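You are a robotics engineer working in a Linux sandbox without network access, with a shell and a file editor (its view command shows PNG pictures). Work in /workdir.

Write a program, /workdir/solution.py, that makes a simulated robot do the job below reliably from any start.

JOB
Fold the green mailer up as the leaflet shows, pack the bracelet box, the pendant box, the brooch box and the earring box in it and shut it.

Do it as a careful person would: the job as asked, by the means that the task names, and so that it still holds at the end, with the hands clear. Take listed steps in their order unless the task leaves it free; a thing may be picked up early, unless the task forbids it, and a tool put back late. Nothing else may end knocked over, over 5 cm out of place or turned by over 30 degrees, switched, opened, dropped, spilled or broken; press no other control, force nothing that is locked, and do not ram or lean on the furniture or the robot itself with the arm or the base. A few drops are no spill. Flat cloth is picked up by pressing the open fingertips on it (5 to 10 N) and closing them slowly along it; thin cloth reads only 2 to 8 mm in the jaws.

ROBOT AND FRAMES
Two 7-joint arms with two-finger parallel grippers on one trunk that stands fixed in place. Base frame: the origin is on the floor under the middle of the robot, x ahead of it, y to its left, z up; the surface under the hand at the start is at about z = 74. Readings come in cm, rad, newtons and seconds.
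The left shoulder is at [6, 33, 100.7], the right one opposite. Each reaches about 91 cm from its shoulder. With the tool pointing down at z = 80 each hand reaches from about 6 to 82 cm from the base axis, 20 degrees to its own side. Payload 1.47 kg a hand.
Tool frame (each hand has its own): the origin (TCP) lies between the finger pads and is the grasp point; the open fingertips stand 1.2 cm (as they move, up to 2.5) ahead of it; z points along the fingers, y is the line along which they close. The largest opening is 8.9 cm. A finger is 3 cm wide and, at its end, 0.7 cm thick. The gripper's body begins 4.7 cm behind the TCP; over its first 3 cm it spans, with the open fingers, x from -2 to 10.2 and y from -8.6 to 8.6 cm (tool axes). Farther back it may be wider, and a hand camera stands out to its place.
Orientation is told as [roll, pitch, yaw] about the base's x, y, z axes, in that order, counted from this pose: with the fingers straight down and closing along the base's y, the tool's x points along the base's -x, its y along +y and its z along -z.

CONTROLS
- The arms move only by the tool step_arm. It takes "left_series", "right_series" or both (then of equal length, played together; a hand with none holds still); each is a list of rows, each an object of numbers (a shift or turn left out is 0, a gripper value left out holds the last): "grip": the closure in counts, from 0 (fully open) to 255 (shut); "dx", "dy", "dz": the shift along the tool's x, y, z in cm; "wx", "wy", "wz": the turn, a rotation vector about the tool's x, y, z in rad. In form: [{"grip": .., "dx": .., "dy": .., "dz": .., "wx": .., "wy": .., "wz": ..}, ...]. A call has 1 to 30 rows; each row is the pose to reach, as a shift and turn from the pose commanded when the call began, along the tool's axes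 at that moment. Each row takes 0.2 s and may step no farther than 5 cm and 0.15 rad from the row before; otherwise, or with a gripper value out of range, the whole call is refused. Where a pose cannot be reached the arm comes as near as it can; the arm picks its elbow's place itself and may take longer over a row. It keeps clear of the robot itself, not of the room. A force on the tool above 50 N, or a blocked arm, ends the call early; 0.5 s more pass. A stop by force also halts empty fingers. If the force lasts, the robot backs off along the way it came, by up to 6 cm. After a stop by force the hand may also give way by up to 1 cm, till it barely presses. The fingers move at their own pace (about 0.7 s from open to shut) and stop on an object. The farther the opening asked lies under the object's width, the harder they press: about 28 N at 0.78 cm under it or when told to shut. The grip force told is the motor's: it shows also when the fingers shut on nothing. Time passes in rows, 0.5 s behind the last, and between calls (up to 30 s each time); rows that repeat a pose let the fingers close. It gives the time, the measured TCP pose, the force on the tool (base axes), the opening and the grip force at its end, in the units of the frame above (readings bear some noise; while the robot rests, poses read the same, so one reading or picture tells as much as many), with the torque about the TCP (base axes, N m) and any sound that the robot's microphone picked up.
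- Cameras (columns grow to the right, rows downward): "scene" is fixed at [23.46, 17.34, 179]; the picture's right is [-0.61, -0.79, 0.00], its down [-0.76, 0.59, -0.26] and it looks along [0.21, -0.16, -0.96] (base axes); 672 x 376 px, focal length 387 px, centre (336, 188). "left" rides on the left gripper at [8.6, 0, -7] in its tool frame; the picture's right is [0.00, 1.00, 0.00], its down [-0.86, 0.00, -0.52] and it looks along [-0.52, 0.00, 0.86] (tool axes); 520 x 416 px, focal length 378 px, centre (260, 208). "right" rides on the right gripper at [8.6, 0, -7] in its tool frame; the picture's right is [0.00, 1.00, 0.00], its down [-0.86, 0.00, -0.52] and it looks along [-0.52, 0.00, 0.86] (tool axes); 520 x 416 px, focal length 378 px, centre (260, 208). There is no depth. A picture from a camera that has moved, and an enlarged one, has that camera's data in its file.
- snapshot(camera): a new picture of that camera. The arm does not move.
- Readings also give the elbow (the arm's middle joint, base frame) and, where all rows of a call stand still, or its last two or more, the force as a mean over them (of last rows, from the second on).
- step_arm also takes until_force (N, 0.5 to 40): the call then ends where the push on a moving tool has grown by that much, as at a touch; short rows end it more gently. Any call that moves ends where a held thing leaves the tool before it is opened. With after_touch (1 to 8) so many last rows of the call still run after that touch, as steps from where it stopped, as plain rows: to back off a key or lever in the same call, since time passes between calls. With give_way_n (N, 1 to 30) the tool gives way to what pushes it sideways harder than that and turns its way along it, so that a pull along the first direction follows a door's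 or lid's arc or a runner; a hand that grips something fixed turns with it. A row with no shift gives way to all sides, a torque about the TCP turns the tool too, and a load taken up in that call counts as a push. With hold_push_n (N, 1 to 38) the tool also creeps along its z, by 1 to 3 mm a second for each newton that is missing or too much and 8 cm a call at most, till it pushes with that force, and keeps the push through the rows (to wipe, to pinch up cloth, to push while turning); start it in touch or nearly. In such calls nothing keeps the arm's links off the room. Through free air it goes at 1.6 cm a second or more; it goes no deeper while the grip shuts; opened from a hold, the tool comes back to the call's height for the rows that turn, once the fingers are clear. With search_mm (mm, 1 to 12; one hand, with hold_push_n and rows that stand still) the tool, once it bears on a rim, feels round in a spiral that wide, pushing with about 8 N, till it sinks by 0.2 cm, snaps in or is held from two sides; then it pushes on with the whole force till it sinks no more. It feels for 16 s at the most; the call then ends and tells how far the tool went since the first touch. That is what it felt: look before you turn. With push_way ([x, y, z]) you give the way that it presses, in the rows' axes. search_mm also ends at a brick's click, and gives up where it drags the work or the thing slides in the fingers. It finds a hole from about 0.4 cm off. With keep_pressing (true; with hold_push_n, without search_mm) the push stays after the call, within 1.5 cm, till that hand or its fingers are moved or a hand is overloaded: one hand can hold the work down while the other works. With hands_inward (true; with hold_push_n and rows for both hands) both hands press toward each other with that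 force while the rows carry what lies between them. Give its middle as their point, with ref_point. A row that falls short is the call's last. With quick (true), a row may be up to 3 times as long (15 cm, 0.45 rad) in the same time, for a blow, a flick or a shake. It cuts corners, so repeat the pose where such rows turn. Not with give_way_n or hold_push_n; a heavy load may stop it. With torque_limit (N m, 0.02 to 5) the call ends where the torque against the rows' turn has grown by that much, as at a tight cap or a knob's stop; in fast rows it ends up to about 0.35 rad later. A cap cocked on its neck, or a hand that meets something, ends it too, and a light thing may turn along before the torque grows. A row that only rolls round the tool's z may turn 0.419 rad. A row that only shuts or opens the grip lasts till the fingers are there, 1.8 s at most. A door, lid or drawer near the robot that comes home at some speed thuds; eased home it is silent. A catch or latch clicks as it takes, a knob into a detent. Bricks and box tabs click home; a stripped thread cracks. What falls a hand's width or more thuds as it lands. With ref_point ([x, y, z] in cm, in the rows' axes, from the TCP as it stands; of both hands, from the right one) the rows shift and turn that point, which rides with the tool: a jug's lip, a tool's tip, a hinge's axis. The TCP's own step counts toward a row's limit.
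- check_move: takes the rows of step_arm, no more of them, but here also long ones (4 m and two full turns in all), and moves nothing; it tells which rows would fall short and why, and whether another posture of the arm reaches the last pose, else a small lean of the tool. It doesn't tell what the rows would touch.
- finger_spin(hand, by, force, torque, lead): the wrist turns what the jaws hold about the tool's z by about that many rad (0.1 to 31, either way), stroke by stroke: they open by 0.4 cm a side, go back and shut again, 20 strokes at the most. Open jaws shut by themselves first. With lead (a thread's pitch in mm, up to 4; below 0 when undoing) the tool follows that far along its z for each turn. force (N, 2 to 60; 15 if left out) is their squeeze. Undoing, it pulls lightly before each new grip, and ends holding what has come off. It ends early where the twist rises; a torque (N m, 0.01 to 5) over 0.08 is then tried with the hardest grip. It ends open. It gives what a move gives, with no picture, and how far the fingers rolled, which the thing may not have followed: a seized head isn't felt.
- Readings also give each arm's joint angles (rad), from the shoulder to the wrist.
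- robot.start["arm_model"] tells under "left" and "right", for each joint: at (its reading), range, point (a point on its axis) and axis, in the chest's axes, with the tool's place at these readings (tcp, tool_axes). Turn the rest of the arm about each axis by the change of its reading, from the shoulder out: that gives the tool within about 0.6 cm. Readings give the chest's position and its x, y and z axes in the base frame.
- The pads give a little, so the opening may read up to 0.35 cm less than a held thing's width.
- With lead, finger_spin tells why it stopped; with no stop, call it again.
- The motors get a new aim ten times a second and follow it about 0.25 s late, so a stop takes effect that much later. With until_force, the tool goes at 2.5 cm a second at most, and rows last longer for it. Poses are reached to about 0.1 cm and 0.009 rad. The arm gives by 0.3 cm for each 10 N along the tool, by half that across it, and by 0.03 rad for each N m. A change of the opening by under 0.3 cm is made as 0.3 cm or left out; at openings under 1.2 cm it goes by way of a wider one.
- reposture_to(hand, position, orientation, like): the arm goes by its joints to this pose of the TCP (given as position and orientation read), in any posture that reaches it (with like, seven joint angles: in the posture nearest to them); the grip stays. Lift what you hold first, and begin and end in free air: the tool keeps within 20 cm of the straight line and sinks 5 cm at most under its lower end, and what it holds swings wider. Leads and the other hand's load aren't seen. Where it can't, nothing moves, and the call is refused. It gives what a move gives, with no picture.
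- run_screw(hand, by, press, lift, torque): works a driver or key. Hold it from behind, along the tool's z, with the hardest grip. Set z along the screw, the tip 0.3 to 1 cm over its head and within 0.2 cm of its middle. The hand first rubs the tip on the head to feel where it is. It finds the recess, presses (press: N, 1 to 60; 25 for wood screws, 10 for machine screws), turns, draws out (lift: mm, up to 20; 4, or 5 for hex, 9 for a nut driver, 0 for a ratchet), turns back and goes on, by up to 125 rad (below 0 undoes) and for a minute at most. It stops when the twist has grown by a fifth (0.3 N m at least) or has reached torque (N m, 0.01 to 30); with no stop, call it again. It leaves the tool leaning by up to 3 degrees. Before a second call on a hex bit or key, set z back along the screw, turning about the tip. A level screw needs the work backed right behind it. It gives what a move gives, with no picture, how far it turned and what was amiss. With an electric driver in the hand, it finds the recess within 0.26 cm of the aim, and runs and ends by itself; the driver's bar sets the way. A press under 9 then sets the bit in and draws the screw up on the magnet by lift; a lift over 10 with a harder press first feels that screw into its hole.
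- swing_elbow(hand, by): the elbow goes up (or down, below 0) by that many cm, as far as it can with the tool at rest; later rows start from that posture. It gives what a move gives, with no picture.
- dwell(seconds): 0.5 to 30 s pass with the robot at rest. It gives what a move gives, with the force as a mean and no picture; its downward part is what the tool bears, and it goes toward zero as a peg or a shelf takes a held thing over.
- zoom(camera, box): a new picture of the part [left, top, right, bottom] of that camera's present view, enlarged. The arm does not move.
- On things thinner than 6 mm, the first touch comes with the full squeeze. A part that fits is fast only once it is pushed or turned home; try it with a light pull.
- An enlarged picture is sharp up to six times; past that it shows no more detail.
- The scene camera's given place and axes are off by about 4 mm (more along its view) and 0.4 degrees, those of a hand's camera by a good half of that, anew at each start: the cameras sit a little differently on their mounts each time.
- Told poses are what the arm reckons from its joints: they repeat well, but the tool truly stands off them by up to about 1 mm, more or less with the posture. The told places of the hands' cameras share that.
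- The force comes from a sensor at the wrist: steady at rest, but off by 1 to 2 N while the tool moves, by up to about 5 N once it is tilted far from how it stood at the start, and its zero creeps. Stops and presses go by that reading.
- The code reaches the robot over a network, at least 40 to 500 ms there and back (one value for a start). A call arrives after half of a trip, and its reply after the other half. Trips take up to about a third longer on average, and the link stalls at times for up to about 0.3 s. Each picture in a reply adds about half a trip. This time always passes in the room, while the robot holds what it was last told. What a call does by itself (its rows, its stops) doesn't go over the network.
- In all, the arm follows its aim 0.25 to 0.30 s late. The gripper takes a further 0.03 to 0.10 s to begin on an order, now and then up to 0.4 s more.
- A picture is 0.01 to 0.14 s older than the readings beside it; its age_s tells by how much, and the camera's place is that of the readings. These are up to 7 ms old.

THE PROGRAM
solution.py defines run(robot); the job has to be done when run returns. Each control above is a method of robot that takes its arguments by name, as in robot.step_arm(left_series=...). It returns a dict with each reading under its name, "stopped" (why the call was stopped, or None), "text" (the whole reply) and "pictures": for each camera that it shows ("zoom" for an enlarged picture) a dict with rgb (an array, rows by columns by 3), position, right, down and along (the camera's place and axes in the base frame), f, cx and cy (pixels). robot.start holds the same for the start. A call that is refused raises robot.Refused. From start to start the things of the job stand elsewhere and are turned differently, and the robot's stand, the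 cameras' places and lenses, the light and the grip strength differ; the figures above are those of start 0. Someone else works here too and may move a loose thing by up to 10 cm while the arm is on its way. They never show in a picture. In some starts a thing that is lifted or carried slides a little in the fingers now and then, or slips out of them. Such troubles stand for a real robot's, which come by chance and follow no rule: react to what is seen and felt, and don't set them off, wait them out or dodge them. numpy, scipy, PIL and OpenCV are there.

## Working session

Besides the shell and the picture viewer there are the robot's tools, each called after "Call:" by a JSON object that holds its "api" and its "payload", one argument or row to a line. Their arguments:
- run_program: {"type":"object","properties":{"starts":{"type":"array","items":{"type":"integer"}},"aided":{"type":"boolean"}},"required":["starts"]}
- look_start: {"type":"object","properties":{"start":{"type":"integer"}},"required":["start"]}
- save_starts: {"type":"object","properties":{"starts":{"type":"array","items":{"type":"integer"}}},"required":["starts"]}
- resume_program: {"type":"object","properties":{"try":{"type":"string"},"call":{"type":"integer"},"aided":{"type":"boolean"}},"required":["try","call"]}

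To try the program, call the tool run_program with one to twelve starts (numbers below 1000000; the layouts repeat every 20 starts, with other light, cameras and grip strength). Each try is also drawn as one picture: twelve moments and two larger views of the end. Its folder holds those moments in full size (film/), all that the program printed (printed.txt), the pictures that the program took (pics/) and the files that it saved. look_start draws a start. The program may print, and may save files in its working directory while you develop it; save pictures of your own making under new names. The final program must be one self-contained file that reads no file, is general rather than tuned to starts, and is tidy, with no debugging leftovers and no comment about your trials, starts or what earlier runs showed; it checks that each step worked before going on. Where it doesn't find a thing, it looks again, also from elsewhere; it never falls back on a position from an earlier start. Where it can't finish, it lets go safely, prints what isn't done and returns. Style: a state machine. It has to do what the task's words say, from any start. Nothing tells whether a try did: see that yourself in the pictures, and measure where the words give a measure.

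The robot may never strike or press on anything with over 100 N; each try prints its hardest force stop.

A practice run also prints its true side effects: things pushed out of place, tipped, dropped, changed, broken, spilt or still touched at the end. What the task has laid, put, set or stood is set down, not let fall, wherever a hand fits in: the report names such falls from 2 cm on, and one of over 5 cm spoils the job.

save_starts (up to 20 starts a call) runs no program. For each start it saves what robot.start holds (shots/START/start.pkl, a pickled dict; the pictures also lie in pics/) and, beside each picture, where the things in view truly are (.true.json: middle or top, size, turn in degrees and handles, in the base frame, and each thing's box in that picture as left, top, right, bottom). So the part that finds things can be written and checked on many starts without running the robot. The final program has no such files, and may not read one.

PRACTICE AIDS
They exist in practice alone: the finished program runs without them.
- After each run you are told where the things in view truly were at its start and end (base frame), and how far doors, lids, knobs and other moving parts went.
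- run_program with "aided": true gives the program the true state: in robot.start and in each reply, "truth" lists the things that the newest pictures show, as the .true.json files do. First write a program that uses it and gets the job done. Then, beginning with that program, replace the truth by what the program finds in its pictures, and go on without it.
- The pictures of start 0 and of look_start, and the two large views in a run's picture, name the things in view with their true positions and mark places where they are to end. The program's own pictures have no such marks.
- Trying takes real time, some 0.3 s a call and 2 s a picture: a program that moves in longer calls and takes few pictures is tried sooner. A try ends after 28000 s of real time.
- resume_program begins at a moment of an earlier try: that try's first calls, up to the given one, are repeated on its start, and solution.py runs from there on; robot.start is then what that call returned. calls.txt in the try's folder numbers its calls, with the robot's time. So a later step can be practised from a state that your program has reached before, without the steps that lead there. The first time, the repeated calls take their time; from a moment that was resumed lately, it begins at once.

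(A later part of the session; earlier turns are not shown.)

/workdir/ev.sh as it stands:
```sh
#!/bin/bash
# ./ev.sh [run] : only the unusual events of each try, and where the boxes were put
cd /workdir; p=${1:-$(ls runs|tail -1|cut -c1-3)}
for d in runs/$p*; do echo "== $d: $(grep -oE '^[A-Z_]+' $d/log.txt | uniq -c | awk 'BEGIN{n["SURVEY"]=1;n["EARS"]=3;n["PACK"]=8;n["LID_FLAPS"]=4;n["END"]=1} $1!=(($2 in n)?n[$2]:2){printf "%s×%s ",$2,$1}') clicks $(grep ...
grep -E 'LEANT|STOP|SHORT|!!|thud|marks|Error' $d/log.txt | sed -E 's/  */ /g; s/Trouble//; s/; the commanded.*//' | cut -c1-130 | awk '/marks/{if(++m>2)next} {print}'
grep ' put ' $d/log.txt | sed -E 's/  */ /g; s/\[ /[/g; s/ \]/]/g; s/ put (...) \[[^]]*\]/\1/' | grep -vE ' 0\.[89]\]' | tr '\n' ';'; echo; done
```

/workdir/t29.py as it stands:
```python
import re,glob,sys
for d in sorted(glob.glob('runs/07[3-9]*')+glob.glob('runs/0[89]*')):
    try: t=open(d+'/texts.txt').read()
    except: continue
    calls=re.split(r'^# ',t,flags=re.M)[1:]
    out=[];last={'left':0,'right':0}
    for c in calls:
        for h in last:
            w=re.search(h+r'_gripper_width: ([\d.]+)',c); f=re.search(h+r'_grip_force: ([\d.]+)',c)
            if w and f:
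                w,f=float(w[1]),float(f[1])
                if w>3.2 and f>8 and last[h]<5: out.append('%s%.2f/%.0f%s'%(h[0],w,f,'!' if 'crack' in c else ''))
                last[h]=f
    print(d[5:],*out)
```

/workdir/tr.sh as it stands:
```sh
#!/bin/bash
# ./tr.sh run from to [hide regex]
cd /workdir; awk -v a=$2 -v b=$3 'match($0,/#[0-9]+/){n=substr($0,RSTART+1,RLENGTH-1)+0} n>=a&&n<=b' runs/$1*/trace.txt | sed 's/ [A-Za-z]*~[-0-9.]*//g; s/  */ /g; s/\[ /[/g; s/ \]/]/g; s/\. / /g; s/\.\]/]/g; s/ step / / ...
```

Call:
{"api": "run_program", "payload": {
  "starts": [15,16,10,26,29,33,20,41],
  "aided": true
}}

```text
start 15: the program ran to its end; ended at 1170 s after 517 calls; force stops 0; side effects: none; picture: runs/079_start15/film.png
truly, at the start (base frame, cm): green mailer middle [56.6, 4.3, 74.1], turned -116.0 degrees; bracelet box middle [60.9, 36.9, 74.8], turned -160.0 degrees; green mailer inside top [56.9, 4.1, 74.3], turned -116.0 degrees; pendant box middle [51.9, -30.2, 74.8], turned 123.0 degrees; brooch box middle [74.5, -27.3, 74.8], turned 83.0 degrees; earring box middle [46.6, 27.1, 74.8], turned 114.0 degrees; green mailer right lid wing middle [67.1, -13.0, 74.1], turned to 0.0 degrees (shut 90.0, open 0.0); green mailer right back ear middle [58.8, -10.2, 74.1], turned to 0.0 degrees (shut 90.0, open 0.0); green mailer right inner wall middle [48.0, -13.0, 74.1], turned to 0.0 degrees (shut 90.0, open 0.0); green mailer right wall top middle [49.4, -10.1, 74.1], turned to 0.0 degrees (shut 90.0, open 0.0); green mailer right outer wall middle [50.9, -7.2, 74.1], turned to -0.0 degrees (shut 90.0, open 0.0); green mailer lid middle [71.8, -3.2, 74.1], turned to -0.0 degrees (shut 90.0, open 0.0); green mailer back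 wall middle [64.3, 0.5, 74.1], turned to -0.0 degrees (shut 90.0, open 0.0); green mailer tuck flap middle [79.1, -6.8, 74.1], turned to -0.0 degrees (shut 90.0, open 0.0); green mailer right front ear middle [43.7, -2.7, 74.1], turned to -0.0 degrees (shut 90.0, open 0.0); green mailer left front ear middle [54.3, 18.8, 74.1], turned to -0.0 degrees (shut 90.0, open 0.0)
truly, at the end (base frame, cm): green mailer left wall top middle [45.9, 9.6, 80.1], turned to 87.8 degrees (shut 90.0, open 0.0); green mailer right wall top middle [46.4, -9.5, 80.0], turned to 90.5 degrees (shut 90.0, open 0.0); green mailer left outer wall middle [45.9, 9.9, 77.1], turned to 89.5 degrees (shut 90.0, open 0.0); green mailer right outer wall middle [46.4, -9.8, 77.1], turned to 89.5 degrees (shut 90.0, open 0.0); green mailer left lid wing middle [46.0, 8.8, 77.7], turned to 89.0 degrees (shut 90.0, open 0.0); green mailer right lid wing middle [46.4, -8.7, 77.6], turned to 89.0 degrees (shut 90.0, open 0.0); green mailer left inner wall middle [45.9, 9.2, 77.2], turned to 91.5 degrees (shut 90.0, open 0.0); green mailer right inner wall middle [46.4, -9.1, 77.1], turned to 88.8 degrees (shut 90.0, open 0.0); ring box lid middle [51.5, -49.5, 74.8], turned -97.0 degrees; green mailer lid middle [46.2, 0.0, 79.8], turned to 91.2 degrees (shut 90.0, open 0.0); green mailer front wall middle [40.5, -0.1, 77.1], turned to 89.2 degrees (shut 90.0, open 0.0); green mailer tuck flap middle [40.8, -0.1, 77.0], turned to 88.4 degrees (shut 90.0, open 0.0); green mailer back wall middle [51.7, 0.2, 77.1], turned to 91.2 degrees (shut 90.0, open 0.0); gold box neck middle [68.0, -50.0, 75.7], turned -84.0 degrees
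truly, parts that move: green mailer right lid wing turns from 90 (shut) to 0 (open) degrees: 0 at the start, 0 to 166.6 on the way, 89 at the end; green mailer right back ear turns from 90 (shut) to 0 (open) degrees: 0 at the start, -32.7 to 145.3 on the way, 89.5 at the end; green mailer right inner wall turns from 90 (shut) to 0 (open) degrees: 0 at the start, 0 to 108.6 on the way, 88.8 at the end; green mailer right wall top turns from 90 (shut) to 0 (open) degrees: 0 at the start, -0.4 to 98.9 on the way, 90.5 at the end; green mailer right outer wall turns from 90 (shut) to 0 (open) degrees: -0 at the start, -0 to 90.4 on the way, 89.5 at the end; green mailer lid turns from 90 (shut) to 0 (open) degrees: -0 at the start, -8.9 to 91.2 on the way, 91.2 at the end; green mailer back wall turns from 90 (shut) to 0 (open) degrees: -0 at the start, -0 to 150.3 on the way, 91.2 at the end; green mailer tuck flap turns from 90 (shut) to 0 (open) degrees: -0 at the start, -0 to 136.7 on the way, 88.4 at the end
Trying to pack the boxes: the brooch box is not properly in the fingers.

start 16: the program ran to its end; ended at 1077 s after 515 calls; force stops 0; side effects: none; picture: runs/079_start16/film.png
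truly, at the start (base frame, cm): green mailer middle [40.7, -4.4, 74.1], turned -111.0 degrees; bracelet box middle [51.8, 26.6, 74.8], turned 28.0 degrees; green mailer inside top [41.1, -4.5, 74.3], turned -111.0 degrees; pendant box middle [58.2, -38.5, 74.8], turned -83.0 degrees; brooch box middle [50.8, -30.2, 74.8], turned -102.0 degrees; earring box middle [59.7, 8.3, 74.8], turned 173.0 degrees; green mailer left wall top middle [46.5, 10.6, 74.1], turned to 0.0 degrees (shut 90.0, open 0.0); green mailer left outer wall middle [45.3, 7.6, 74.1], turned to -0.0 degrees (shut 90.0, open 0.0); green mailer left inner wall middle [47.6, 13.6, 74.1], turned to 0.0 degrees (shut 90.0, open 0.0); green mailer left front ear middle [37.1, 9.8, 74.1], turned to -0.0 degrees (shut 90.0, open 0.0); green mailer left back ear middle [52.9, 3.7, 74.1], turned to 0.0 degrees (shut 90.0, open 0.0); green mailer front wall middle [32.7, -1.3, 74.1], turned to 0.0 degrees (shut 90.0, open 0.0); green mailer back wall middle [48.7, -7.5, 74.1], turned to -0.0 degrees (shut 90.0, open 0.0); green mailer left lid wing middle [60.6, -0.4, 74.1], turned to 0.0 degrees (shut 90.0, open 0.0); green mailer right back ear middle [44.3, -18.6, 74.1], turned to 0.0 degrees (shut 90.0, open 0.0); green mailer right inner wall middle [33.8, -22.4, 74.1], turned to 0.0 degrees (shut 90.0, open 0.0)
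truly, at the end (base frame, cm): green mailer right wall top middle [44.0, -9.8, 80.1], turned to 87.8 degrees (shut 90.0, open 0.0); green mailer left wall top middle [43.7, 9.3, 80.1], turned to 86.4 degrees (shut 90.0, open 0.0); green mailer right outer wall middle [44.0, -10.1, 77.1], turned to 89.5 degrees (shut 90.0, open 0.0); green mailer right lid wing middle [44.0, -9.0, 77.6], turned to 89.0 degrees (shut 90.0, open 0.0); green mailer left outer wall middle [43.7, 9.6, 77.1], turned to 89.5 degrees (shut 90.0, open 0.0); green mailer right inner wall middle [44.0, -9.4, 77.2], turned to 91.5 degrees (shut 90.0, open 0.0); green mailer left lid wing middle [43.8, 8.5, 77.7], turned to 89.0 degrees (shut 90.0, open 0.0); green mailer left inner wall middle [43.7, 8.9, 77.2], turned to 92.9 degrees (shut 90.0, open 0.0); green mailer lid middle [43.9, -0.3, 79.8], turned to 91.1 degrees (shut 90.0, open 0.0); ring box lid middle [41.5, -54.5, 74.8], turned -97.0 degrees; green mailer front wall middle [38.1, -0.3, 77.1], turned to 89.1 degrees (shut 90.0, open 0.0); green mailer tuck flap middle [38.4, -0.3, 77.0], turned to 88.4 degrees (shut 90.0, open 0.0); green mailer back wall middle [49.4, -0.2, 77.1], turned to 91.3 degrees (shut 90.0, open 0.0)
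truly, parts that move: green mailer left wall top turns from 90 (shut) to 0 (open) degrees: 0 at the start, 0 to 98 on the way, 86.4 at the end; green mailer left outer wall turns from 90 (shut) to 0 (open) degrees: -0 at the start, -0 to 90.5 on the way, 89.5 at the end; green mailer left inner wall turns from 90 (shut) to 0 (open) degrees: 0 at the start, 0 to 109.1 on the way, 92.9 at the end; green mailer left front ear turns from 90 (shut) to 0 (open) degrees: -0 at the start, -28.9 to 148.9 on the way, 89.5 at the end; green mailer left back ear turns from 90 (shut) to 0 (open) degrees: 0 at the start, -32.6 to 145.2 on the way, 89.5 at the end; green mailer front wall turns from 90 (shut) to 0 (open) degrees: 0 at the start, 0 to 149.6 on the way, 89.1 at the end; green mailer back wall turns from 90 (shut) to 0 (open) degrees: -0 at the start, -0 to 150.4 on the way, 91.3 at the end; green mailer left lid wing turns from 90 (shut) to 0 (open) degrees: 0 at the start, 0 to 169.7 on the way, 89 at the end

start 10: the program ran to its end; ended at 1074 s after 500 calls; force stops 0; side effects: none; picture: runs/079_start10/film.png
truly, at the start (base frame, cm): green mailer middle [36.4, 3.4, 74.1], turned -126.0 degrees; bracelet box middle [25.5, 22.7, 74.8], turned 114.0 degrees; green mailer inside top [36.7, 3.2, 74.3], turned -126.0 degrees; pendant box middle [59.0, -33.5, 74.8], turned -117.0 degrees; brooch box middle [35.9, -29.6, 74.8], turned -42.0 degrees; earring box middle [45.6, 31.2, 74.8], turned 71.0 degrees; green mailer right lid wing middle [43.8, -15.5, 74.1], turned to 0.0 degrees (shut 90.0, open 0.0); green mailer right back ear middle [36.1, -11.3, 74.1], turned to 0.0 degrees (shut 90.0, open 0.0); green mailer lid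 middle [50.2, -6.7, 74.1], turned to -0.0 degrees (shut 90.0, open 0.0); green mailer back wall middle [43.4, -1.7, 74.1], turned to -0.0 degrees (shut 90.0, open 0.0); green mailer tuck flap middle [56.7, -11.5, 74.1], turned to -0.0 degrees (shut 90.0, open 0.0); green mailer right outer wall middle [28.8, -6.9, 74.1], turned to -0.0 degrees (shut 90.0, open 0.0); green mailer right wall top middle [26.9, -9.6, 74.1], turned to 0.0 degrees (shut 90.0, open 0.0); green mailer right inner wall middle [25.0, -12.2, 74.1], turned to 0.0 degrees (shut 90.0, open 0.0); green mailer left lid wing middle [56.6, 2.0, 74.1], turned to 0.0 degrees (shut 90.0, open 0.0); green mailer left front ear middle [36.7, 18.1, 74.1], turned to -0.0 degrees (shut 90.0, open 0.0)
truly, at the end (base frame, cm): green mailer left wall top middle [44.0, 9.7, 80.1], turned to 86.1 degrees (shut 90.0, open 0.0); green mailer right wall top middle [44.1, -9.3, 80.1], turned to 88.3 degrees (shut 90.0, open 0.0); green mailer left outer wall middle [44.0, 10.1, 77.1], turned to 89.5 degrees (shut 90.0, open 0.0); green mailer left lid wing middle [44.0, 9.0, 77.7], turned to 89.0 degrees (shut 90.0, open 0.0); green mailer right outer wall middle [44.1, -9.6, 77.1], turned to 89.5 degrees (shut 90.0, open 0.0); green mailer left inner wall middle [44.0, 9.4, 77.2], turned to 93.2 degrees (shut 90.0, open 0.0); green mailer right lid wing middle [44.1, -8.5, 77.6], turned to 89.0 degrees (shut 90.0, open 0.0); green mailer right inner wall middle [44.1, -8.9, 77.2], turned to 91.0 degrees (shut 90.0, open 0.0); gold box neck middle [48.0, -50.0, 75.7], turned -84.0 degrees; ring box lid middle [31.5, -49.5, 74.8], turned -97.0 degrees; green mailer lid middle [44.0, 0.2, 79.8], turned to 91.2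 degrees (shut 90.0, open 0.0); green mailer front wall middle [38.3, 0.2, 77.1], turned to 89.2 degrees (shut 90.0, open 0.0); green mailer tuck flap middle [38.6, 0.2, 77.0], turned to 88.4 degrees (shut 90.0, open 0.0); green mailer back wall middle [49.6, 0.3, 77.1], turned to 91.2 degrees (shut 90.0, open 0.0)
truly, parts that move: green mailer right lid wing turns from 90 (shut) to 0 (open) degrees: 0 at the start, 0 to 169.7 on the way, 89 at the end; green mailer right back ear turns from 90 (shut) to 0 (open) degrees: 0 at the start, -37.5 to 145.3 on the way, 89.5 at the end; green mailer lid turns from 90 (shut) to 0 (open) degrees: -0 at the start, -9.2 to 91.2 on the way, 91.2 at the end; green mailer back wall turns from 90 (shut) to 0 (open) degrees: -0 at the start, -0 to 151.8 on the way, 91.2 at the end; green mailer tuck flap turns from 90 (shut) to 0 (open) degrees: -0 at the start, -0 to 135.6 on the way, 88.4 at the end; green mailer right outer wall turns from 90 (shut) to 0 (open) degrees: -0 at the start, -0 to 90.4 on the way, 89.5 at the end; green mailer right wall top turns from 90 (shut) to 0 (open) degrees: 0 at the start, -0.4 to 98.6 on the way, 88.3 at the end; green mailer right inner wall turns from 90 (shut) to 0 (open) degrees: 0 at the start, 0 to 109.2 on the way, 91 at the end
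Trying to pack the boxes: the earring box is not properly in the fingers.

start 26: the program ran to its end; ended at 1074 s after 517 calls; force stops 0; side effects: none; picture: runs/079_start26/film.png
truly, at the start (base frame, cm): green mailer middle [39.0, 2.3, 74.1], turned -92.0 degrees; bracelet box middle [52.2, 25.2, 74.8], turned -113.0 degrees; green mailer inside top [39.4, 2.3, 74.3], turned -92.0 degrees; pendant box middle [38.7, -37.1, 74.8], turned 85.0 degrees; brooch box middle [57.8, -30.3, 74.8], turned -21.0 degrees; earring box middle [28.7, 32.6, 74.8], turned 171.0 degrees; green mailer left wall top middle [39.5, 18.4, 74.1], turned to 0.0 degrees (shut 90.0, open 0.0); green mailer left outer wall middle [39.4, 15.1, 74.1], turned to -0.0 degrees (shut 90.0, open 0.0); green mailer left inner wall middle [39.6, 21.6, 74.1], turned to 0.0 degrees (shut 90.0, open 0.0); green mailer left back ear middle [47.9, 14.0, 74.1], turned to 0.0 degrees (shut 90.0, open 0.0); green mailer left front ear middle [30.9, 14.6, 74.1], turned to -0.0 degrees (shut 90.0, open 0.0); green mailer left lid wing middle [56.5, 12.6, 74.1], turned to 0.0 degrees (shut 90.0, open 0.0); green mailer back wall middle [47.6, 2.0, 74.1], turned to -0.0 degrees (shut 90.0, open 0.0); green mailer front wall middle [30.4, 2.6, 74.1], turned to 0.0 degrees (shut 90.0, open 0.0); green mailer lid middle [56.0, 1.8, 74.1], turned to -0.0 degrees (shut 90.0, open 0.0); green mailer right inner wall middle [38.4, -17.0, 74.1], turned to 0.0 degrees (shut 90.0, open 0.0)
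truly, at the end (base frame, cm): green mailer left wall top middle [43.9, 9.7, 80.1], turned to 87.5 degrees (shut 90.0, open 0.0); green mailer right wall top middle [44.8, -9.3, 80.1], turned to 89.1 degrees (shut 90.0, open 0.0); green mailer left outer wall middle [43.8, 10.0, 77.1], turned to 89.5 degrees (shut 90.0, open 0.0); green mailer right outer wall middle [44.8, -9.6, 77.1], turned to 89.5 degrees (shut 90.0, open 0.0); green mailer left lid wing middle [43.9, 8.9, 77.7], turned to 89.0 degrees (shut 90.0, open 0.0); green mailer left inner wall middle [43.9, 9.3, 77.2], turned to 91.8 degrees (shut 90.0, open 0.0); green mailer right lid wing middle [44.8, -8.5, 77.6], turned to 89.0 degrees (shut 90.0, open 0.0); green mailer right inner wall middle [44.8, -8.9, 77.2], turned to 90.2 degrees (shut 90.0, open 0.0); ring box lid middle [36.5, -49.5, 74.8], turned -97.0 degrees; gold box neck middle [53.0, -50.0, 75.7], turned -84.0 degrees; green mailer lid middle [44.4, 0.2, 79.8], turned to 91.2 degrees (shut 90.0, open 0.0); green mailer front wall middle [38.6, -0.1, 77.1], turned to 89.2 degrees (shut 90.0, open 0.0); green mailer tuck flap middle [38.9, -0.1, 77.0], turned to 88.4 degrees (shut 90.0, open 0.0); green mailer back wall middle [49.9, 0.5, 77.1], turned to 91.2 degrees (shut 90.0, open 0.0)
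truly, parts that move: green mailer left wall top turns from 90 (shut) to 0 (open) degrees: 0 at the start, 0 to 98.9 on the way, 87.5 at the end; green mailer left outer wall turns from 90 (shut) to 0 (open) degrees: -0 at the start, -0 to 90.5 on the way, 89.5 at the end; green mailer left inner wall turns from 90 (shut) to 0 (open) degrees: 0 at the start, 0 to 109.6 on the way, 91.8 at the end; green mailer left back ear turns from 90 (shut) to 0 (open) degrees: 0 at the start, -29.4 to 144.4 on the way, 89.5 at the end; green mailer left front ear turns from 90 (shut) to 0 (open) degrees: -0 at the start, -26.3 to 150.2 on the way, 89.5 at the end; green mailer left lid wing turns from 90 (shut) to 0 (open) degrees: 0 at the start, 0 to 169.8 on the way, 89 at the end; green mailer back wall turns from 90 (shut) to 0 (open) degrees: -0 at the start, -0 to 149.5 on the way, 91.2 at the end; green mailer front wall turns from 90 (shut) to 0 (open) degrees: 0 at the start, 0 to 148.9 on the way, 89.2 at the end

start 29: the program ran to its end; ended at 1090 s after 486 calls; force stops 0; side effects: none; picture: runs/079_start29/film.png
truly, at the start (base frame, cm): green mailer middle [39.4, -6.5, 74.1], turned -56.0 degrees; bracelet box middle [59.6, 30.4, 74.8], turned -131.0 degrees; green mailer inside top [39.8, -6.2, 74.3], turned -56.0 degrees; pendant box middle [55.5, -34.0, 74.8], turned -71.0 degrees; brooch box middle [66.3, -17.6, 74.8], turned 83.0 degrees; earring box middle [37.7, 36.2, 74.8], turned -93.0 degrees; green mailer left lid wing middle [47.6, 12.1, 74.1], turned to 0.0 degrees (shut 90.0, open 0.0); green mailer right front ear middle [39.0, -21.1, 74.1], turned to -0.0 degrees (shut 90.0, open 0.0); green mailer left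 back ear middle [39.8, 8.2, 74.1], turned to 0.0 degrees (shut 90.0, open 0.0); green mailer right outer wall middle [46.5, -17.1, 74.1], turned to -0.0 degrees (shut 90.0, open 0.0); green mailer right wall top middle [48.4, -19.8, 74.1], turned to 0.0 degrees (shut 90.0, open 0.0); green mailer right inner wall middle [50.2, -22.5, 74.1], turned to 0.0 degrees (shut 90.0, open 0.0); green mailer front wall middle [32.3, -11.2, 74.1], turned to 0.0 degrees (shut 90.0, open 0.0); green mailer tuck flap middle [60.3, 7.5, 74.1], turned to -0.0 degrees (shut 90.0, open 0.0); green mailer lid middle [53.6, 3.0, 74.1], turned to -0.0 degrees (shut 90.0, open 0.0); green mailer left inner wall middle [28.7, 9.6, 74.1], turned to 0.0 degrees (shut 90.0, open 0.0)
truly, at the end (base frame, cm): green mailer left wall top middle [44.0, 9.9, 80.1], turned to 85.7 degrees (shut 90.0, open 0.0); green mailer right wall top middle [44.7, -9.1, 80.1], turned to 87.7 degrees (shut 90.0, open 0.0); green mailer left outer wall middle [44.0, 10.3, 77.1], turned to 89.5 degrees (shut 90.0, open 0.0); green mailer left lid wing middle [44.1, 9.1, 77.7], turned to 89.0 degrees (shut 90.0, open 0.0); ring box lid middle [36.5, -44.5, 74.8], turned -97.0 degrees; green mailer left inner wall middle [44.0, 9.5, 77.2], turned to 93.6 degrees (shut 90.0, open 0.0); green mailer right outer wall middle [44.7, -9.4, 77.1], turned to 89.5 degrees (shut 90.0, open 0.0); green mailer right lid wing middle [44.7, -8.3, 77.6], turned to 89.0 degrees (shut 90.0, open 0.0); green mailer right inner wall middle [44.7, -8.7, 77.2], turned to 91.6 degrees (shut 90.0, open 0.0); green mailer lid middle [44.4, 0.4, 79.8], turned to 91.1 degrees (shut 90.0, open 0.0); green mailer front wall middle [38.7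, 0.2, 77.1], turned to 89.1 degrees (shut 90.0, open 0.0); green mailer tuck flap middle [39.0, 0.2, 77.0], turned to 88.5 degrees (shut 90.0, open 0.0); green mailer back wall middle [50.0, 0.6, 77.1], turned to 91.3 degrees (shut 90.0, open 0.0)
truly, parts that move: green mailer left lid wing turns from 90 (shut) to 0 (open) degrees: 0 at the start, 0 to 170.1 on the way, 89 at the end; green mailer right front ear turns from 90 (shut) to 0 (open) degrees: -0 at the start, -27.8 to 149.5 on the way, 89.5 at the end; green mailer left back ear turns from 90 (shut) to 0 (open) degrees: 0 at the start, -29.9 to 145.5 on the way, 89.5 at the end; green mailer right outer wall turns from 90 (shut) to 0 (open) degrees: -0 at the start, -0 to 90.5 on the way, 89.5 at the end; green mailer right wall top turns from 90 (shut) to 0 (open) degrees: 0 at the start, -0.4 to 99 on the way, 87.7 at the end; green mailer right inner wall turns from 90 (shut) to 0 (open) degrees: 0 at the start, 0 to 109 on the way, 91.6 at the end; green mailer front wall turns from 90 (shut) to 0 (open) degrees: 0 at the start, 0 to 149.5 on the way, 89.1 at the end; green mailer tuck flap turns from 90 (shut) to 0 (open) degrees: -0 at the start, -0 to 138.7 on the way, 88.5 at the end
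Trying to pack the boxes: the bracelet box is not properly in the fingers.

start 33: the program ran to its end; ended at 1114 s after 499 calls; force stops 0; side effects: none; picture: runs/079_start33/film.png
truly, at the start (base frame, cm): green mailer middle [43.3, -3.0, 74.1], turned -85.0 degrees; bracelet box middle [55.6, 29.5, 74.8], turned 41.0 degrees; green mailer inside top [43.7, -3.0, 74.3], turned -85.0 degrees; pendant box middle [77.2, -25.9, 74.8], turned 49.0 degrees; brooch box middle [50.8, -37.5, 74.8], turned -171.0 degrees; earring box middle [34.5, 28.8, 74.8], turned -2.0 degrees; green mailer right inner wall middle [45.1, -22.2, 74.1], turned to 0.0 degrees (shut 90.0, open 0.0); green mailer right wall top middle [44.8, -19.0, 74.1], turned to 0.0 degrees (shut 90.0, open 0.0); green mailer right outer wall middle [44.5, -15.7, 74.1], turned to -0.0 degrees (shut 90.0, open 0.0); green mailer right back ear middle [52.9, -14.1, 74.1], turned to 0.0 degrees (shut 90.0, open 0.0); green mailer left inner wall middle [41.5, 16.2, 74.1], turned to 0.0 degrees (shut 90.0, open 0.0); green mailer left wall top middle [41.8, 13.0, 74.1], turned to 0.0 degrees (shut 90.0, open 0.0); green mailer right front ear middle [36.0, -15.7, 74.1], turned to -0.0 degrees (shut 90.0, open 0.0); green mailer left outer wall middle [42.1, 9.7, 74.1], turned to -0.0 degrees (shut 90.0, open 0.0); green mailer left back ear middle [50.6, 9.7, 74.1], turned to 0.0 degrees (shut 90.0, open 0.0); green mailer left front ear middle [33.8, 8.1, 74.1], turned to -0.0 degrees (shut 90.0, open 0.0)
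truly, at the end (base frame, cm): green mailer left wall top middle [44.2, 9.8, 80.1], turned to 87.8 degrees (shut 90.0, open 0.0); green mailer right wall top middle [44.2, -9.3, 80.0], turned to 90.6 degrees (shut 90.0, open 0.0); green mailer left outer wall middle [44.2, 10.1, 77.1], turned to 89.5 degrees (shut 90.0, open 0.0); green mailer right outer wall middle [44.2, -9.6, 77.1], turned to 89.5 degrees (shut 90.0, open 0.0); green mailer left lid wing middle [44.3, 9.0, 77.7], turned to 89.0 degrees (shut 90.0, open 0.0); green mailer left inner wall middle [44.2, 9.4, 77.2], turned to 91.5 degrees (shut 90.0, open 0.0); green mailer right lid wing middle [44.2, -8.5, 77.6], turned to 89.0 degrees (shut 90.0, open 0.0); green mailer right inner wall middle [44.2, -8.9, 77.1], turned to 88.7 degrees (shut 90.0, open 0.0); ring box lid middle [41.5, -49.5, 74.8], turned -97.0 degrees; green mailer lid middle [44.3, 0.2, 79.8], turned to 91.2 degrees (shut 90.0, open 0.0); green mailer front wall middle [38.5, 0.2, 77.1], turned to 89.2 degrees (shut 90.0, open 0.0); green mailer tuck flap middle [38.8, 0.2, 77.0], turned to 88.4 degrees (shut 90.0, open 0.0); green mailer back wall middle [49.8, 0.2, 77.1], turned to 91.2 degrees (shut 90.0, open 0.0)
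truly, parts that move: green mailer right inner wall turns from 90 (shut) to 0 (open) degrees: 0 at the start, 0 to 108.7 on the way, 88.7 at the end; green mailer right wall top turns from 90 (shut) to 0 (open) degrees: 0 at the start, -0.5 to 97.3 on the way, 90.6 at the end; green mailer right outer wall turns from 90 (shut) to 0 (open) degrees: -0 at the start, -0 to 90.4 on the way, 89.5 at the end; green mailer right back ear turns from 90 (shut) to 0 (open) degrees: 0 at the start, -35 to 141.6 on the way, 89.5 at the end; green mailer left inner wall turns from 90 (shut) to 0 (open) degrees: 0 at the start, 0 to 108.8 on the way, 91.5 at the end; green mailer left wall top turns from 90 (shut) to 0 (open) degrees: 0 at the start, 0 to 98.2 on the way, 87.8 at the end; green mailer right front ear turns from 90 (shut) to 0 (open) degrees: -0 at the start, -30.9 to 154.9 on the way, 89.5 at the end; green mailer left outer wall turns from 90 (shut) to 0 (open) degrees: -0 at the start, -0 to 90.5 on the way, 89.5 at the end
Trying to clear the room for folding: the earring box is not properly in the fingers.

start 20: the program ran to its end; ended at 1249 s after 495 calls; force stops 0; side effects: none; picture: runs/079_start20/film.png
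truly, at the start (base frame, cm): green mailer middle [35.7, 1.6, 74.1], turned -126.0 degrees; bracelet box middle [36.1, 38.7, 74.8], turned -138.0 degrees; green mailer inside top [36.1, 1.3, 74.3], turned -126.0 degrees; pendant box middle [59.0, -26.3, 74.8], turned 133.0 degrees; brooch box middle [29.7, -32.3, 74.8], turned -165.0 degrees; earring box middle [60.0, 17.8, 74.8], turned -160.0 degrees; green mailer right lid wing middle [43.3, -17.3, 74.1], turned to 0.0 degrees (shut 90.0, open 0.0); green mailer right back ear middle [35.6, -13.1, 74.1], turned to 0.0 degrees (shut 90.0, open 0.0); green mailer left wall top middle [45.1, 14.6, 74.1], turned to 0.0 degrees (shut 90.0, open 0.0); green mailer left inner wall middle [47.0, 17.3, 74.1], turned to 0.0 degrees (shut 90.0, open 0.0); green mailer lid middle [49.6, -8.4, 74.1], turned to -0.0 degrees (shut 90.0, open 0.0); green mailer left outer wall middle [43.2, 12.0, 74.1], turned to -0.0 degrees (shut 90.0, open 0.0); green mailer left front ear middle [35.9, 16.2, 74.1], turned to -0.0 degrees (shut 90.0, open 0.0); green mailer tuck flap middle [56.2, -13.1, 74.1], turned to -0.0 degrees (shut 90.0, open 0.0); green mailer back wall middle [42.7, -3.5, 74.1], turned to -0.0 degrees (shut 90.0, open 0.0); green mailer right outer wall middle [28.3, -8.8, 74.1], turned to -0.0 degrees (shut 90.0, open 0.0)
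truly, at the end (base frame, cm): green mailer left wall top middle [43.9, 9.5, 80.1], turned to 87.3 degrees (shut 90.0, open 0.0); green mailer right wall top middle [44.3, -9.6, 80.1], turned to 89.2 degrees (shut 90.0, open 0.0); green mailer left outer wall middle [43.9, 9.8, 77.1], turned to 89.5 degrees (shut 90.0, open 0.0); gold box neck middle [48.0, -45.0, 75.7], turned -84.0 degrees; green mailer right outer wall middle [44.3, -9.9, 77.1], turned to 89.5 degrees (shut 90.0, open 0.0); green mailer left lid wing middle [43.9, 8.7, 77.7], turned to 89.0 degrees (shut 90.0, open 0.0); green mailer right lid wing middle [44.3, -8.8, 77.6], turned to 89.2 degrees (shut 90.0, open 0.0); green mailer left inner wall middle [43.9, 9.1, 77.2], turned to 92.0 degrees (shut 90.0, open 0.0); green mailer right inner wall middle [44.3, -9.2, 77.2], turned to 90.1 degrees (shut 90.0, open 0.0); ring box lid middle [31.5, -44.5, 74.8], turned -97.0 degrees; green mailer lid middle [44.1, 0.0, 79.8], turned to 91.2 degrees (shut 90.0, open 0.0); green mailer front wall middle [38.4, -0.2, 77.1], turned to 89.2 degrees (shut 90.0, open 0.0); green mailer tuck flap middle [38.7, -0.2, 77.0], turned to 88.4 degrees (shut 90.0, open 0.0); green mailer back wall middle [49.7, 0.1, 77.1], turned to 91.2 degrees (shut 90.0, open 0.0); ring box base middle [38.0, -60.0, 75.0], turned -90.0 degrees
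truly, parts that move: green mailer right lid wing turns from 90 (shut) to 0 (open) degrees: 0 at the start, 0 to 171.2 on the way, 89.2 at the end; green mailer right back ear turns from 90 (shut) to 0 (open) degrees: 0 at the start, -34.5 to 145.7 on the way, 89.5 at the end; green mailer left wall top turns from 90 (shut) to 0 (open) degrees: 0 at the start, 0 to 98.5 on the way, 87.3 at the end; green mailer left inner wall turns from 90 (shut) to 0 (open) degrees: 0 at the start, 0 to 108.8 on the way, 92 at the end; green mailer lid turns from 90 (shut) to 0 (open) degrees: -0 at the start, -8.6 to 91.2 on the way, 91.2 at the end; green mailer left outer wall turns from 90 (shut) to 0 (open) degrees: -0 at the start, -0 to 90.5 on the way, 89.5 at the end; green mailer left front ear turns from 90 (shut) to 0 (open) degrees: -0 at the start, -29.6 to 152.6 on the way, 89.5 at the end; green mailer tuck flap turns from 90 (shut) to 0 (open) degrees: -0 at the start, -0 to 135.7 on the way, 88.4 at the end
Trying to clear the room for folding: the earring box is not properly in the fingers.

start 41: the program ran to its end; ended at 1165 s after 514 calls; force stops 0; side effects: none; picture: runs/079_start41/film.png
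truly, at the start (base frame, cm): green mailer middle [36.1, 9.5, 74.1], turned -128.0 degrees; bracelet box middle [41.1, 40.5, 74.8], turned 122.0 degrees; green mailer inside top [36.5, 9.3, 74.3], turned -128.0 degrees; pendant box middle [37.0, -15.2, 74.8], turned -74.0 degrees; brooch box middle [60.1, -19.7, 74.8], turned -24.0 degrees; earring box middle [57.7, 34.8, 74.8], turned 77.0 degrees; green mailer right lid wing middle [42.8, -9.6, 74.1], turned to 0.0 degrees (shut 90.0, open 0.0); green mailer lid middle [49.5, -1.0, 74.1], turned to -0.0 degrees (shut 90.0, open 0.0); green mailer left inner wall middle [48.1, 24.7, 74.1], turned to 0.0 degrees (shut 90.0, open 0.0); green mailer right back ear middle [35.3, -5.1, 74.1], turned to 0.0 degrees (shut 90.0, open 0.0); green mailer tuck flap middle [55.8, -6.0, 74.1], turned to -0.0 degrees (shut 90.0, open 0.0); green mailer left wall top middle [46.1, 22.2, 74.1], turned to 0.0 degrees (shut 90.0, open 0.0); green mailer back wall middle [42.9, 4.2, 74.1], turned to -0.0 degrees (shut 90.0, open 0.0); green mailer left front ear middle [36.9, 24.2, 74.1], turned to -0.0 degrees (shut 90.0, open 0.0); green mailer left outer wall middle [44.1, 19.6, 74.1], turned to -0.0 degrees (shut 90.0, open 0.0); green mailer right outer wall middle [28.2, -0.5, 74.1], turned to -0.0 degrees (shut 90.0, open 0.0)
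truly, at the end (base frame, cm): green mailer left wall top middle [44.1, 9.5, 80.1], turned to 87.3 degrees (shut 90.0, open 0.0); green mailer right wall top middle [44.5, -9.5, 80.1], turned to 90.0 degrees (shut 90.0, open 0.0); ring box lid middle [36.5, -39.5, 74.8], turned -97.0 degrees; gold box neck middle [53.0, -40.0, 75.7], turned -84.0 degrees; green mailer left outer wall middle [44.1, 9.9, 77.1], turned to 89.5 degrees (shut 90.0, open 0.0); green mailer right outer wall middle [44.5, -9.8, 77.1], turned to 89.5 degrees (shut 90.0, open 0.0); green mailer left lid wing middle [44.2, 8.8, 77.7], turned to 89.0 degrees (shut 90.0, open 0.0); green mailer right lid wing middle [44.5, -8.7, 77.6], turned to 89.0 degrees (shut 90.0, open 0.0); green mailer left inner wall middle [44.1, 9.2, 77.2], turned to 91.9 degrees (shut 90.0, open 0.0); green mailer right inner wall middle [44.5, -9.1, 77.2], turned to 89.3 degrees (shut 90.0, open 0.0); green mailer lid middle [44.3, 0.0, 79.8], turned to 91.1 degrees (shut 90.0, open 0.0); ring box base middle [43.0, -55.0, 75.0], turned -90.0 degrees; green mailer front wall middle [38.6, -0.1, 77.1], turned to 89.1 degrees (shut 90.0, open 0.0); green mailer tuck flap middle [38.9, -0.1, 77.0], turned to 88.4 degrees (shut 90.0, open 0.0); green mailer back wall middle [49.9, 0.1, 77.1], turned to 91.3 degrees (shut 90.0, open 0.0); mailer leaflet middle [78.9, 14.6, 87.3], turned -86.0 degrees
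truly, parts that move: green mailer right lid wing turns from 90 (shut) to 0 (open) degrees: 0 at the start, 0 to 169.9 on the way, 89 at the end; green mailer lid turns from 90 (shut) to 0 (open) degrees: -0 at the start, -8.8 to 91.2 on the way, 91.1 at the end; green mailer left inner wall turns from 90 (shut) to 0 (open) degrees: 0 at the start, 0 to 109.3 on the way, 91.9 at the end; green mailer right back ear turns from 90 (shut) to 0 (open) degrees: 0 at the start, -30.7 to 145.3 on the way, 89.5 at the end; green mailer tuck flap turns from 90 (shut) to 0 (open) degrees: -0 at the start, -0 to 137.5 on the way, 88.4 at the end; green mailer left wall top turns from 90 (shut) to 0 (open) degrees: 0 at the start, 0 to 98.7 on the way, 87.3 at the end; green mailer back wall turns from 90 (shut) to 0 (open) degrees: -0 at the start, -0 to 149.9 on the way, 91.3 at the end; green mailer left front ear turns from 90 (shut) to 0 (open) degrees: -0 at the start, -29.9 to 149.4 on the way, 89.5 at the end
```

```bash
cd /workdir; ./ev.sh 079 | grep -v marks | cut -c1-200; python3 t29.py | tail -8; grep -c crack runs/079*/texts.txt | tr '\n' ' '
```

```text
== runs/079_start10: CLEAR×3 EARS×4 PACK×9  clicks 2
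 STOP #316 stopped in row 5 (left hand): the held thing left the tool
 !! ('the earring box is not properly in the fingers') #317
pen [3.93 -0.12 1.1] 0;ear [-1.9 3.56 1.1] 0;bro [-1.88 -3.04 1.1] 0;bra [-1.23 -0.03 2.8] -1;
== runs/079_start15: CLEAR×3 PACK×11  clicks 2
 !! ('the brooch box is not properly in the fingers') #340
pen [4.09 0.16 1.1] 0;ear [-1.83 3.48 1.1] -0;bro [-1.7 -3.05 1.1] 0;bra [-1.01 -0.39 2.8] -0;
== runs/079_start16: CLEAR×4 BREAK_IN×3 PACK×9  clicks 2
pen [3.12 0.07 1.1] 0;ear [-1.89 3.39 1.1] 0;bro [-1.7 -3.18 1.1] -1;bra [-1.18 0.11 2.8] 0;
== runs/079_start20: CLEAR×3 EARS×4 PACK×9  clicks 2
 !! ('the earring box is not properly in the fingers') #42
pen [3.43 -0.1 1.1] 0;ear [-1.97 3.39 1.1] 0;bro [-2.02 -3.15 1.1] 0;bra [-1.04 0.04 2.8] 0;
== runs/079_start26: CLEAR×3 EARS×4 PACK×10  clicks 2
pen [3.84 0.13 1.1] 1;ear [-1.63 3.38 1.1] 0;bro [-1.83 -3.1 1.1] 0;bra [-1.09 -0.01 2.8] 0;
== runs/079_start29: PACK×10  clicks 2
 STOP #344 stopped in row 10 (left hand): the held thing left the tool
 !! ('the bracelet box is not properly in the fingers') #345
pen [3.58 -0.1 1.1] -0;ear [-1.97 3.4 1.1] -0;bro [-1.9 -3.07 1.1] 0;bra [-1.01 0.25 2.8] 1;
== runs/079_start33: CLEAR×4 PACK×9  clicks 2
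 !! ('the earring box is not properly in the fingers') #44
pen [4.01 0.09 1.1] -0;ear [-1.92 3.3 1.1] 0;bro [-2.1 -3.15 1.1] 0;bra [-1.14 0.14 2.8] 0;
== runs/079_start41: CLEAR×3 EARS×4 PACK×10  clicks 2
pen [3.98 0.03 1.1] -0;ear [-1.84 3.48 1.1] 0;bro [-1.76 -3.09 1.1] 0;bra [-1.18 0.21 2.8] 0;
079_start10 l3.92/10 r4.12/12 r8.88/23 r8.96/24 r6.12/10 l4.32/12 l4.32/10 r5.12/10 l3.92/10
079_start15 r4.32/15 l4.32/15 r8.76/23 r8.72/22 r4.32/16 r6.09/16 l4.32/16 r4.11/15 r5.08/15 l3.93/16
079_start16 l3.91/13 r4.10/13 l4.33/13 r8.70/18 r8.82/20 r6.08/12 l4.33/14 l4.33/13 r5.13/13 l3.91/13
079_start20 r4.32/16 r8.84/20 r8.68/22 r4.32/16 r6.08/16 l4.32/16 r5.12/16 l3.92/16
079_start26 l3.91/11 r4.13/11 r8.95/23 r8.93/23 r4.32/11 r6.12/11 l4.32/11 l4.32/11 r5.11/12 l3.91/11
079_start29 l3.92/12 r9.09/19 r9.04/19 r4.31/12 r6.07/12 l4.31/12 r5.13/12 l3.92/11 l3.92/12
079_start33 l3.93/16 l4.32/16 r8.71/22 r8.68/22 r4.32/16 r6.08/16 l4.32/17 r5.07/16 l3.93/16
079_start41 r4.32/13 r4.11/14 r9.03/23 r9.03/23 r4.32/13 r6.09/13 l4.32/13 r4.11/13 r5.13/13 l3.93/13
runs/079_start10/texts.txt:0 runs/079_start15/texts.txt:0 runs/079_start16/texts.txt:0 runs/079_start20/texts.txt:0 runs/079_start26/texts.txt:0 runs/079_start29/texts.txt:0 runs/079_start33/texts.txt:0 runs/079_start41/texts.txt:0 
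```

```bash
cd /workdir && H='fr|ba|li|tu|L[a-z]*|R[a-z]*'; for a in "10 314 319" "15 335 342" "20 38 44" "29 342 347" "33 40 46"; do set -- $a; echo "== $1"; ./tr.sh 079_start$1 $2 $3 "$H" | grep -vE 'truth|seen|marks' | sed 's/|.*//' | cut -c1-150; python3 - $1 $2 $3 <<'E'
import re,sys
t=open('runs/079_start%s/texts.txt'%sys.argv[1]).read()
print([(c.split()[0],re.findall(r'_grip_force: ([\d.]+)',c),re.findall(r'time_s: ([\d.]+)',c)[:1]) for c in re.split(r'^# ',t,flags=re.M)[1:] if int(sys.argv[2])<=int(c.split()[0])<=int(sys.argv[3])])
E
done
```

```text
== 10
 #314 l 2 [0.85 31.03 0.63] F [0.1 0 -0.2] w4.32 
 #315 l 21 [-1.96 24.05 8.04] F [0.5 -0.1 -0.9] w4.32 
 MOVED #315 earring box [45.6, 31.2, 74.9] [42.7, 24.3, 82.3]
 #316 l 6 [-2 24.04 8.82] F [0.2 0 -0.5] w3.88 
 STOP #316 stopped in row 5 (left hand): the held thing left the tool; the commanded pose is now the 
 MOVED #316 earring box [42.7, 24.3, 82.3] [42.7, 24.3, 74.8]
 #317 l 2 [-1.98 24.06 9.06] F [0.4 0.5 -0.1] w3.88 
 !! Trouble('the earring box is not properly in the fingers') #317
 #318 l 1 [-2 24.03 9.1] F [-0 0.1 -0.4] w4.40 
 #319 l 5 [-2.04 24.03 16.1] F [0.1 0.1 -0.8] w4.40 
[('314', ['12.2', '0.1'], ['694.3']), ('315', ['11.5', '0.0'], ['699.2']), ('316', ['0.0', '0.0'], ['700.7']), ('317', ['0.1', '0.1'], ['701.8']), ('318', ['0.1', '0.1'], ['702.8']), ('319', ['0.1', '0.2'], ['704.5'])]
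== 15
 #335 r 6 [27.56 -27.07 9.57] F [0.1 0.3 -0.2] w8.87 
 box brooch box 1 [74.5 -27.3 82.4] err [-0 -0 -0.6]
 #337 r 4 [27.78 -26.97 3.71] F [0.3 0.3 -0.1] w7.40 
 MOVED #337 brooch box [74.5, -27.3, 74.8] [78.1, -22.8, 74.9]
 #338 r 5 [27.9 -26.81 1.56] F [-1.9 1.5 5.1] w7.48 until=7 
 #339 r 2 [28.21 -26.48 1.58] F [0.3 3.9 9.9] w4.79 
 #340 r 16 [-2.07 -23.98 8.96] F [-0.2 0.4 -0.7] w4.67 
 !! Trouble('the brooch box is not properly in the fingers') #340
 #341 r 1 [-2.04 -23.97 9.04] F [0.1 0.8 -0.5] w5.17 
 #342 r 5 [-2.05 -24.01 16.06] F [-0.1 0.6 -0.5] w5.20 
[('335', ['0.0', '0.1'], ['778.8']), ('336', [], []), ('337', ['0.2', '0.0'], ['780.8']), ('338', ['0.0', '1.5'], ['782.6']), ('339', ['0.0', '2.9'], ['783.9']), ('340', ['0.1', '0.2'], ['787.8']), ('341', ['0.2', '0.0'], ['789.0']), ('342', ['0.1', '0.1'], ['790.7'])]
== 20
 #38 l 2 [10.12 27.27 9.85] F [-0.3 0 -0.3] w8.88 
 box earring box 1 [59.9 17.9 19.4] err [-0.1 0.1 -0.6]
 #40 l 4 [10.18 27.32 3.59] F [0 -0.2 -0.4] w6.48 
 MOVED #40 earring box [60.0, 17.8, 74.8] [63.2, 26.8, 74.8]
 #41 l 5 [10.16 27.31 0.97] F [0.4 0.2 -0.4] w6.48 until=7 
 #42 l 2 [10.15 27.3 0.55] F [0.6 -0.3 -0.3] w3.88 
 !! Trouble('the earring box is not properly in the fingers') #42
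 #43 l 1 [10.16 27.29 0.61] F [0.4 -0.1 -0.2] w4.40 
 #44 l 5 [10.14 27.34 7.66] F [0.3 0.2 -0.4] w4.40 
[('38', ['0.1', '0.0'], ['104.9']), ('39', [], []), ('40', ['0.1', '0.1'], ['107.9']), ('41', ['0.0', '0.1'], ['109.9']), ('42', ['0.0', '0.0'], ['111.4']), ('43', ['0.1', '0.1'], ['112.7']), ('44', ['0.1', '0.1'], ['114.7'])]
== 29
 #342 l 5 [17.45 33.12 0.89] F [0.5 0 0.3] w6.07 until=7 
 #343 l 2 [17.44 33.13 0.56] F [0.6 0 0.1] w3.92 
 #344 l 17 [0.58 25.37 4.99] F [0.6 -0.3 -0.1] w3.48 
 STOP #344 stopped in row 10 (left hand): the held thing left the tool; the commanded pose is now the
 MOVED #344 bracelet box [62.0, 33.4, 74.9] [49.3, 27.4, 74.8]
 #345 l 8 [-1.57 24.04 9.15] F [0.4 0.1 0.1] w3.48 
 !! Trouble('the bracelet box is not properly in the fingers') #345
 #346 l 1 [-1.6 24.03 9.18] F [0.1 0.4 0.2] w4.00 
 #347 l 5 [-2.81 24 16.07] F [0.4 0 -0.3] w4.00 
[('342', ['0.1', '0.1'], ['782.6']), ('343', ['11.4', '0.1'], ['784.7']), ('344', ['0.0', '0.1'], ['787.3']), ('345', ['0.0', '0.1'], ['789.7']), ('346', ['0.1', '0.1'], ['790.6']), ('347', ['0.0', '0.1'], ['792.4'])]
== 33
 #40 l 3 [-5.74 32.62 9.76] F [0.2 0.2 0] w8.89 
 box earring box 1 [34.4 28.8 88] err [-0.1 -0 0]
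 #42 l 4 [-5.8 32.65 3.44] F [0.1 0.2 0.2] w6.47 
 MOVED #42 earring box [34.5, 28.8, 74.8] [33.7, 22.5, 74.8]
 #43 l 5 [-5.82 32.61 1] F [0.4 0.4 0.3] w6.47 until=7 
 #44 l 2 [-5.83 32.61 0.57] F [0.1 0.4 0.1] w3.87 
 !! Trouble('the earring box is not properly in the fingers') #44
 #45 l 1 [-5.82 32.61 0.62] F [0.1 0.2 0.3] w4.37 
 #46 l 5 [-5.84 32.58 7.6] F [-0.1 0.3 0] w4.37 
[('40', ['0.1', '0.1'], ['99.4']), ('41', [], []), ('42', ['0.2', '0.0'], ['101.5']), ('43', ['0.1', '0.1'], ['103.3']), ('44', ['0.1', '0.0'], ['104.8']), ('45', ['0.2', '0.1'], ['105.9']), ('46', ['0.1', '0.0'], ['107.6'])]
```

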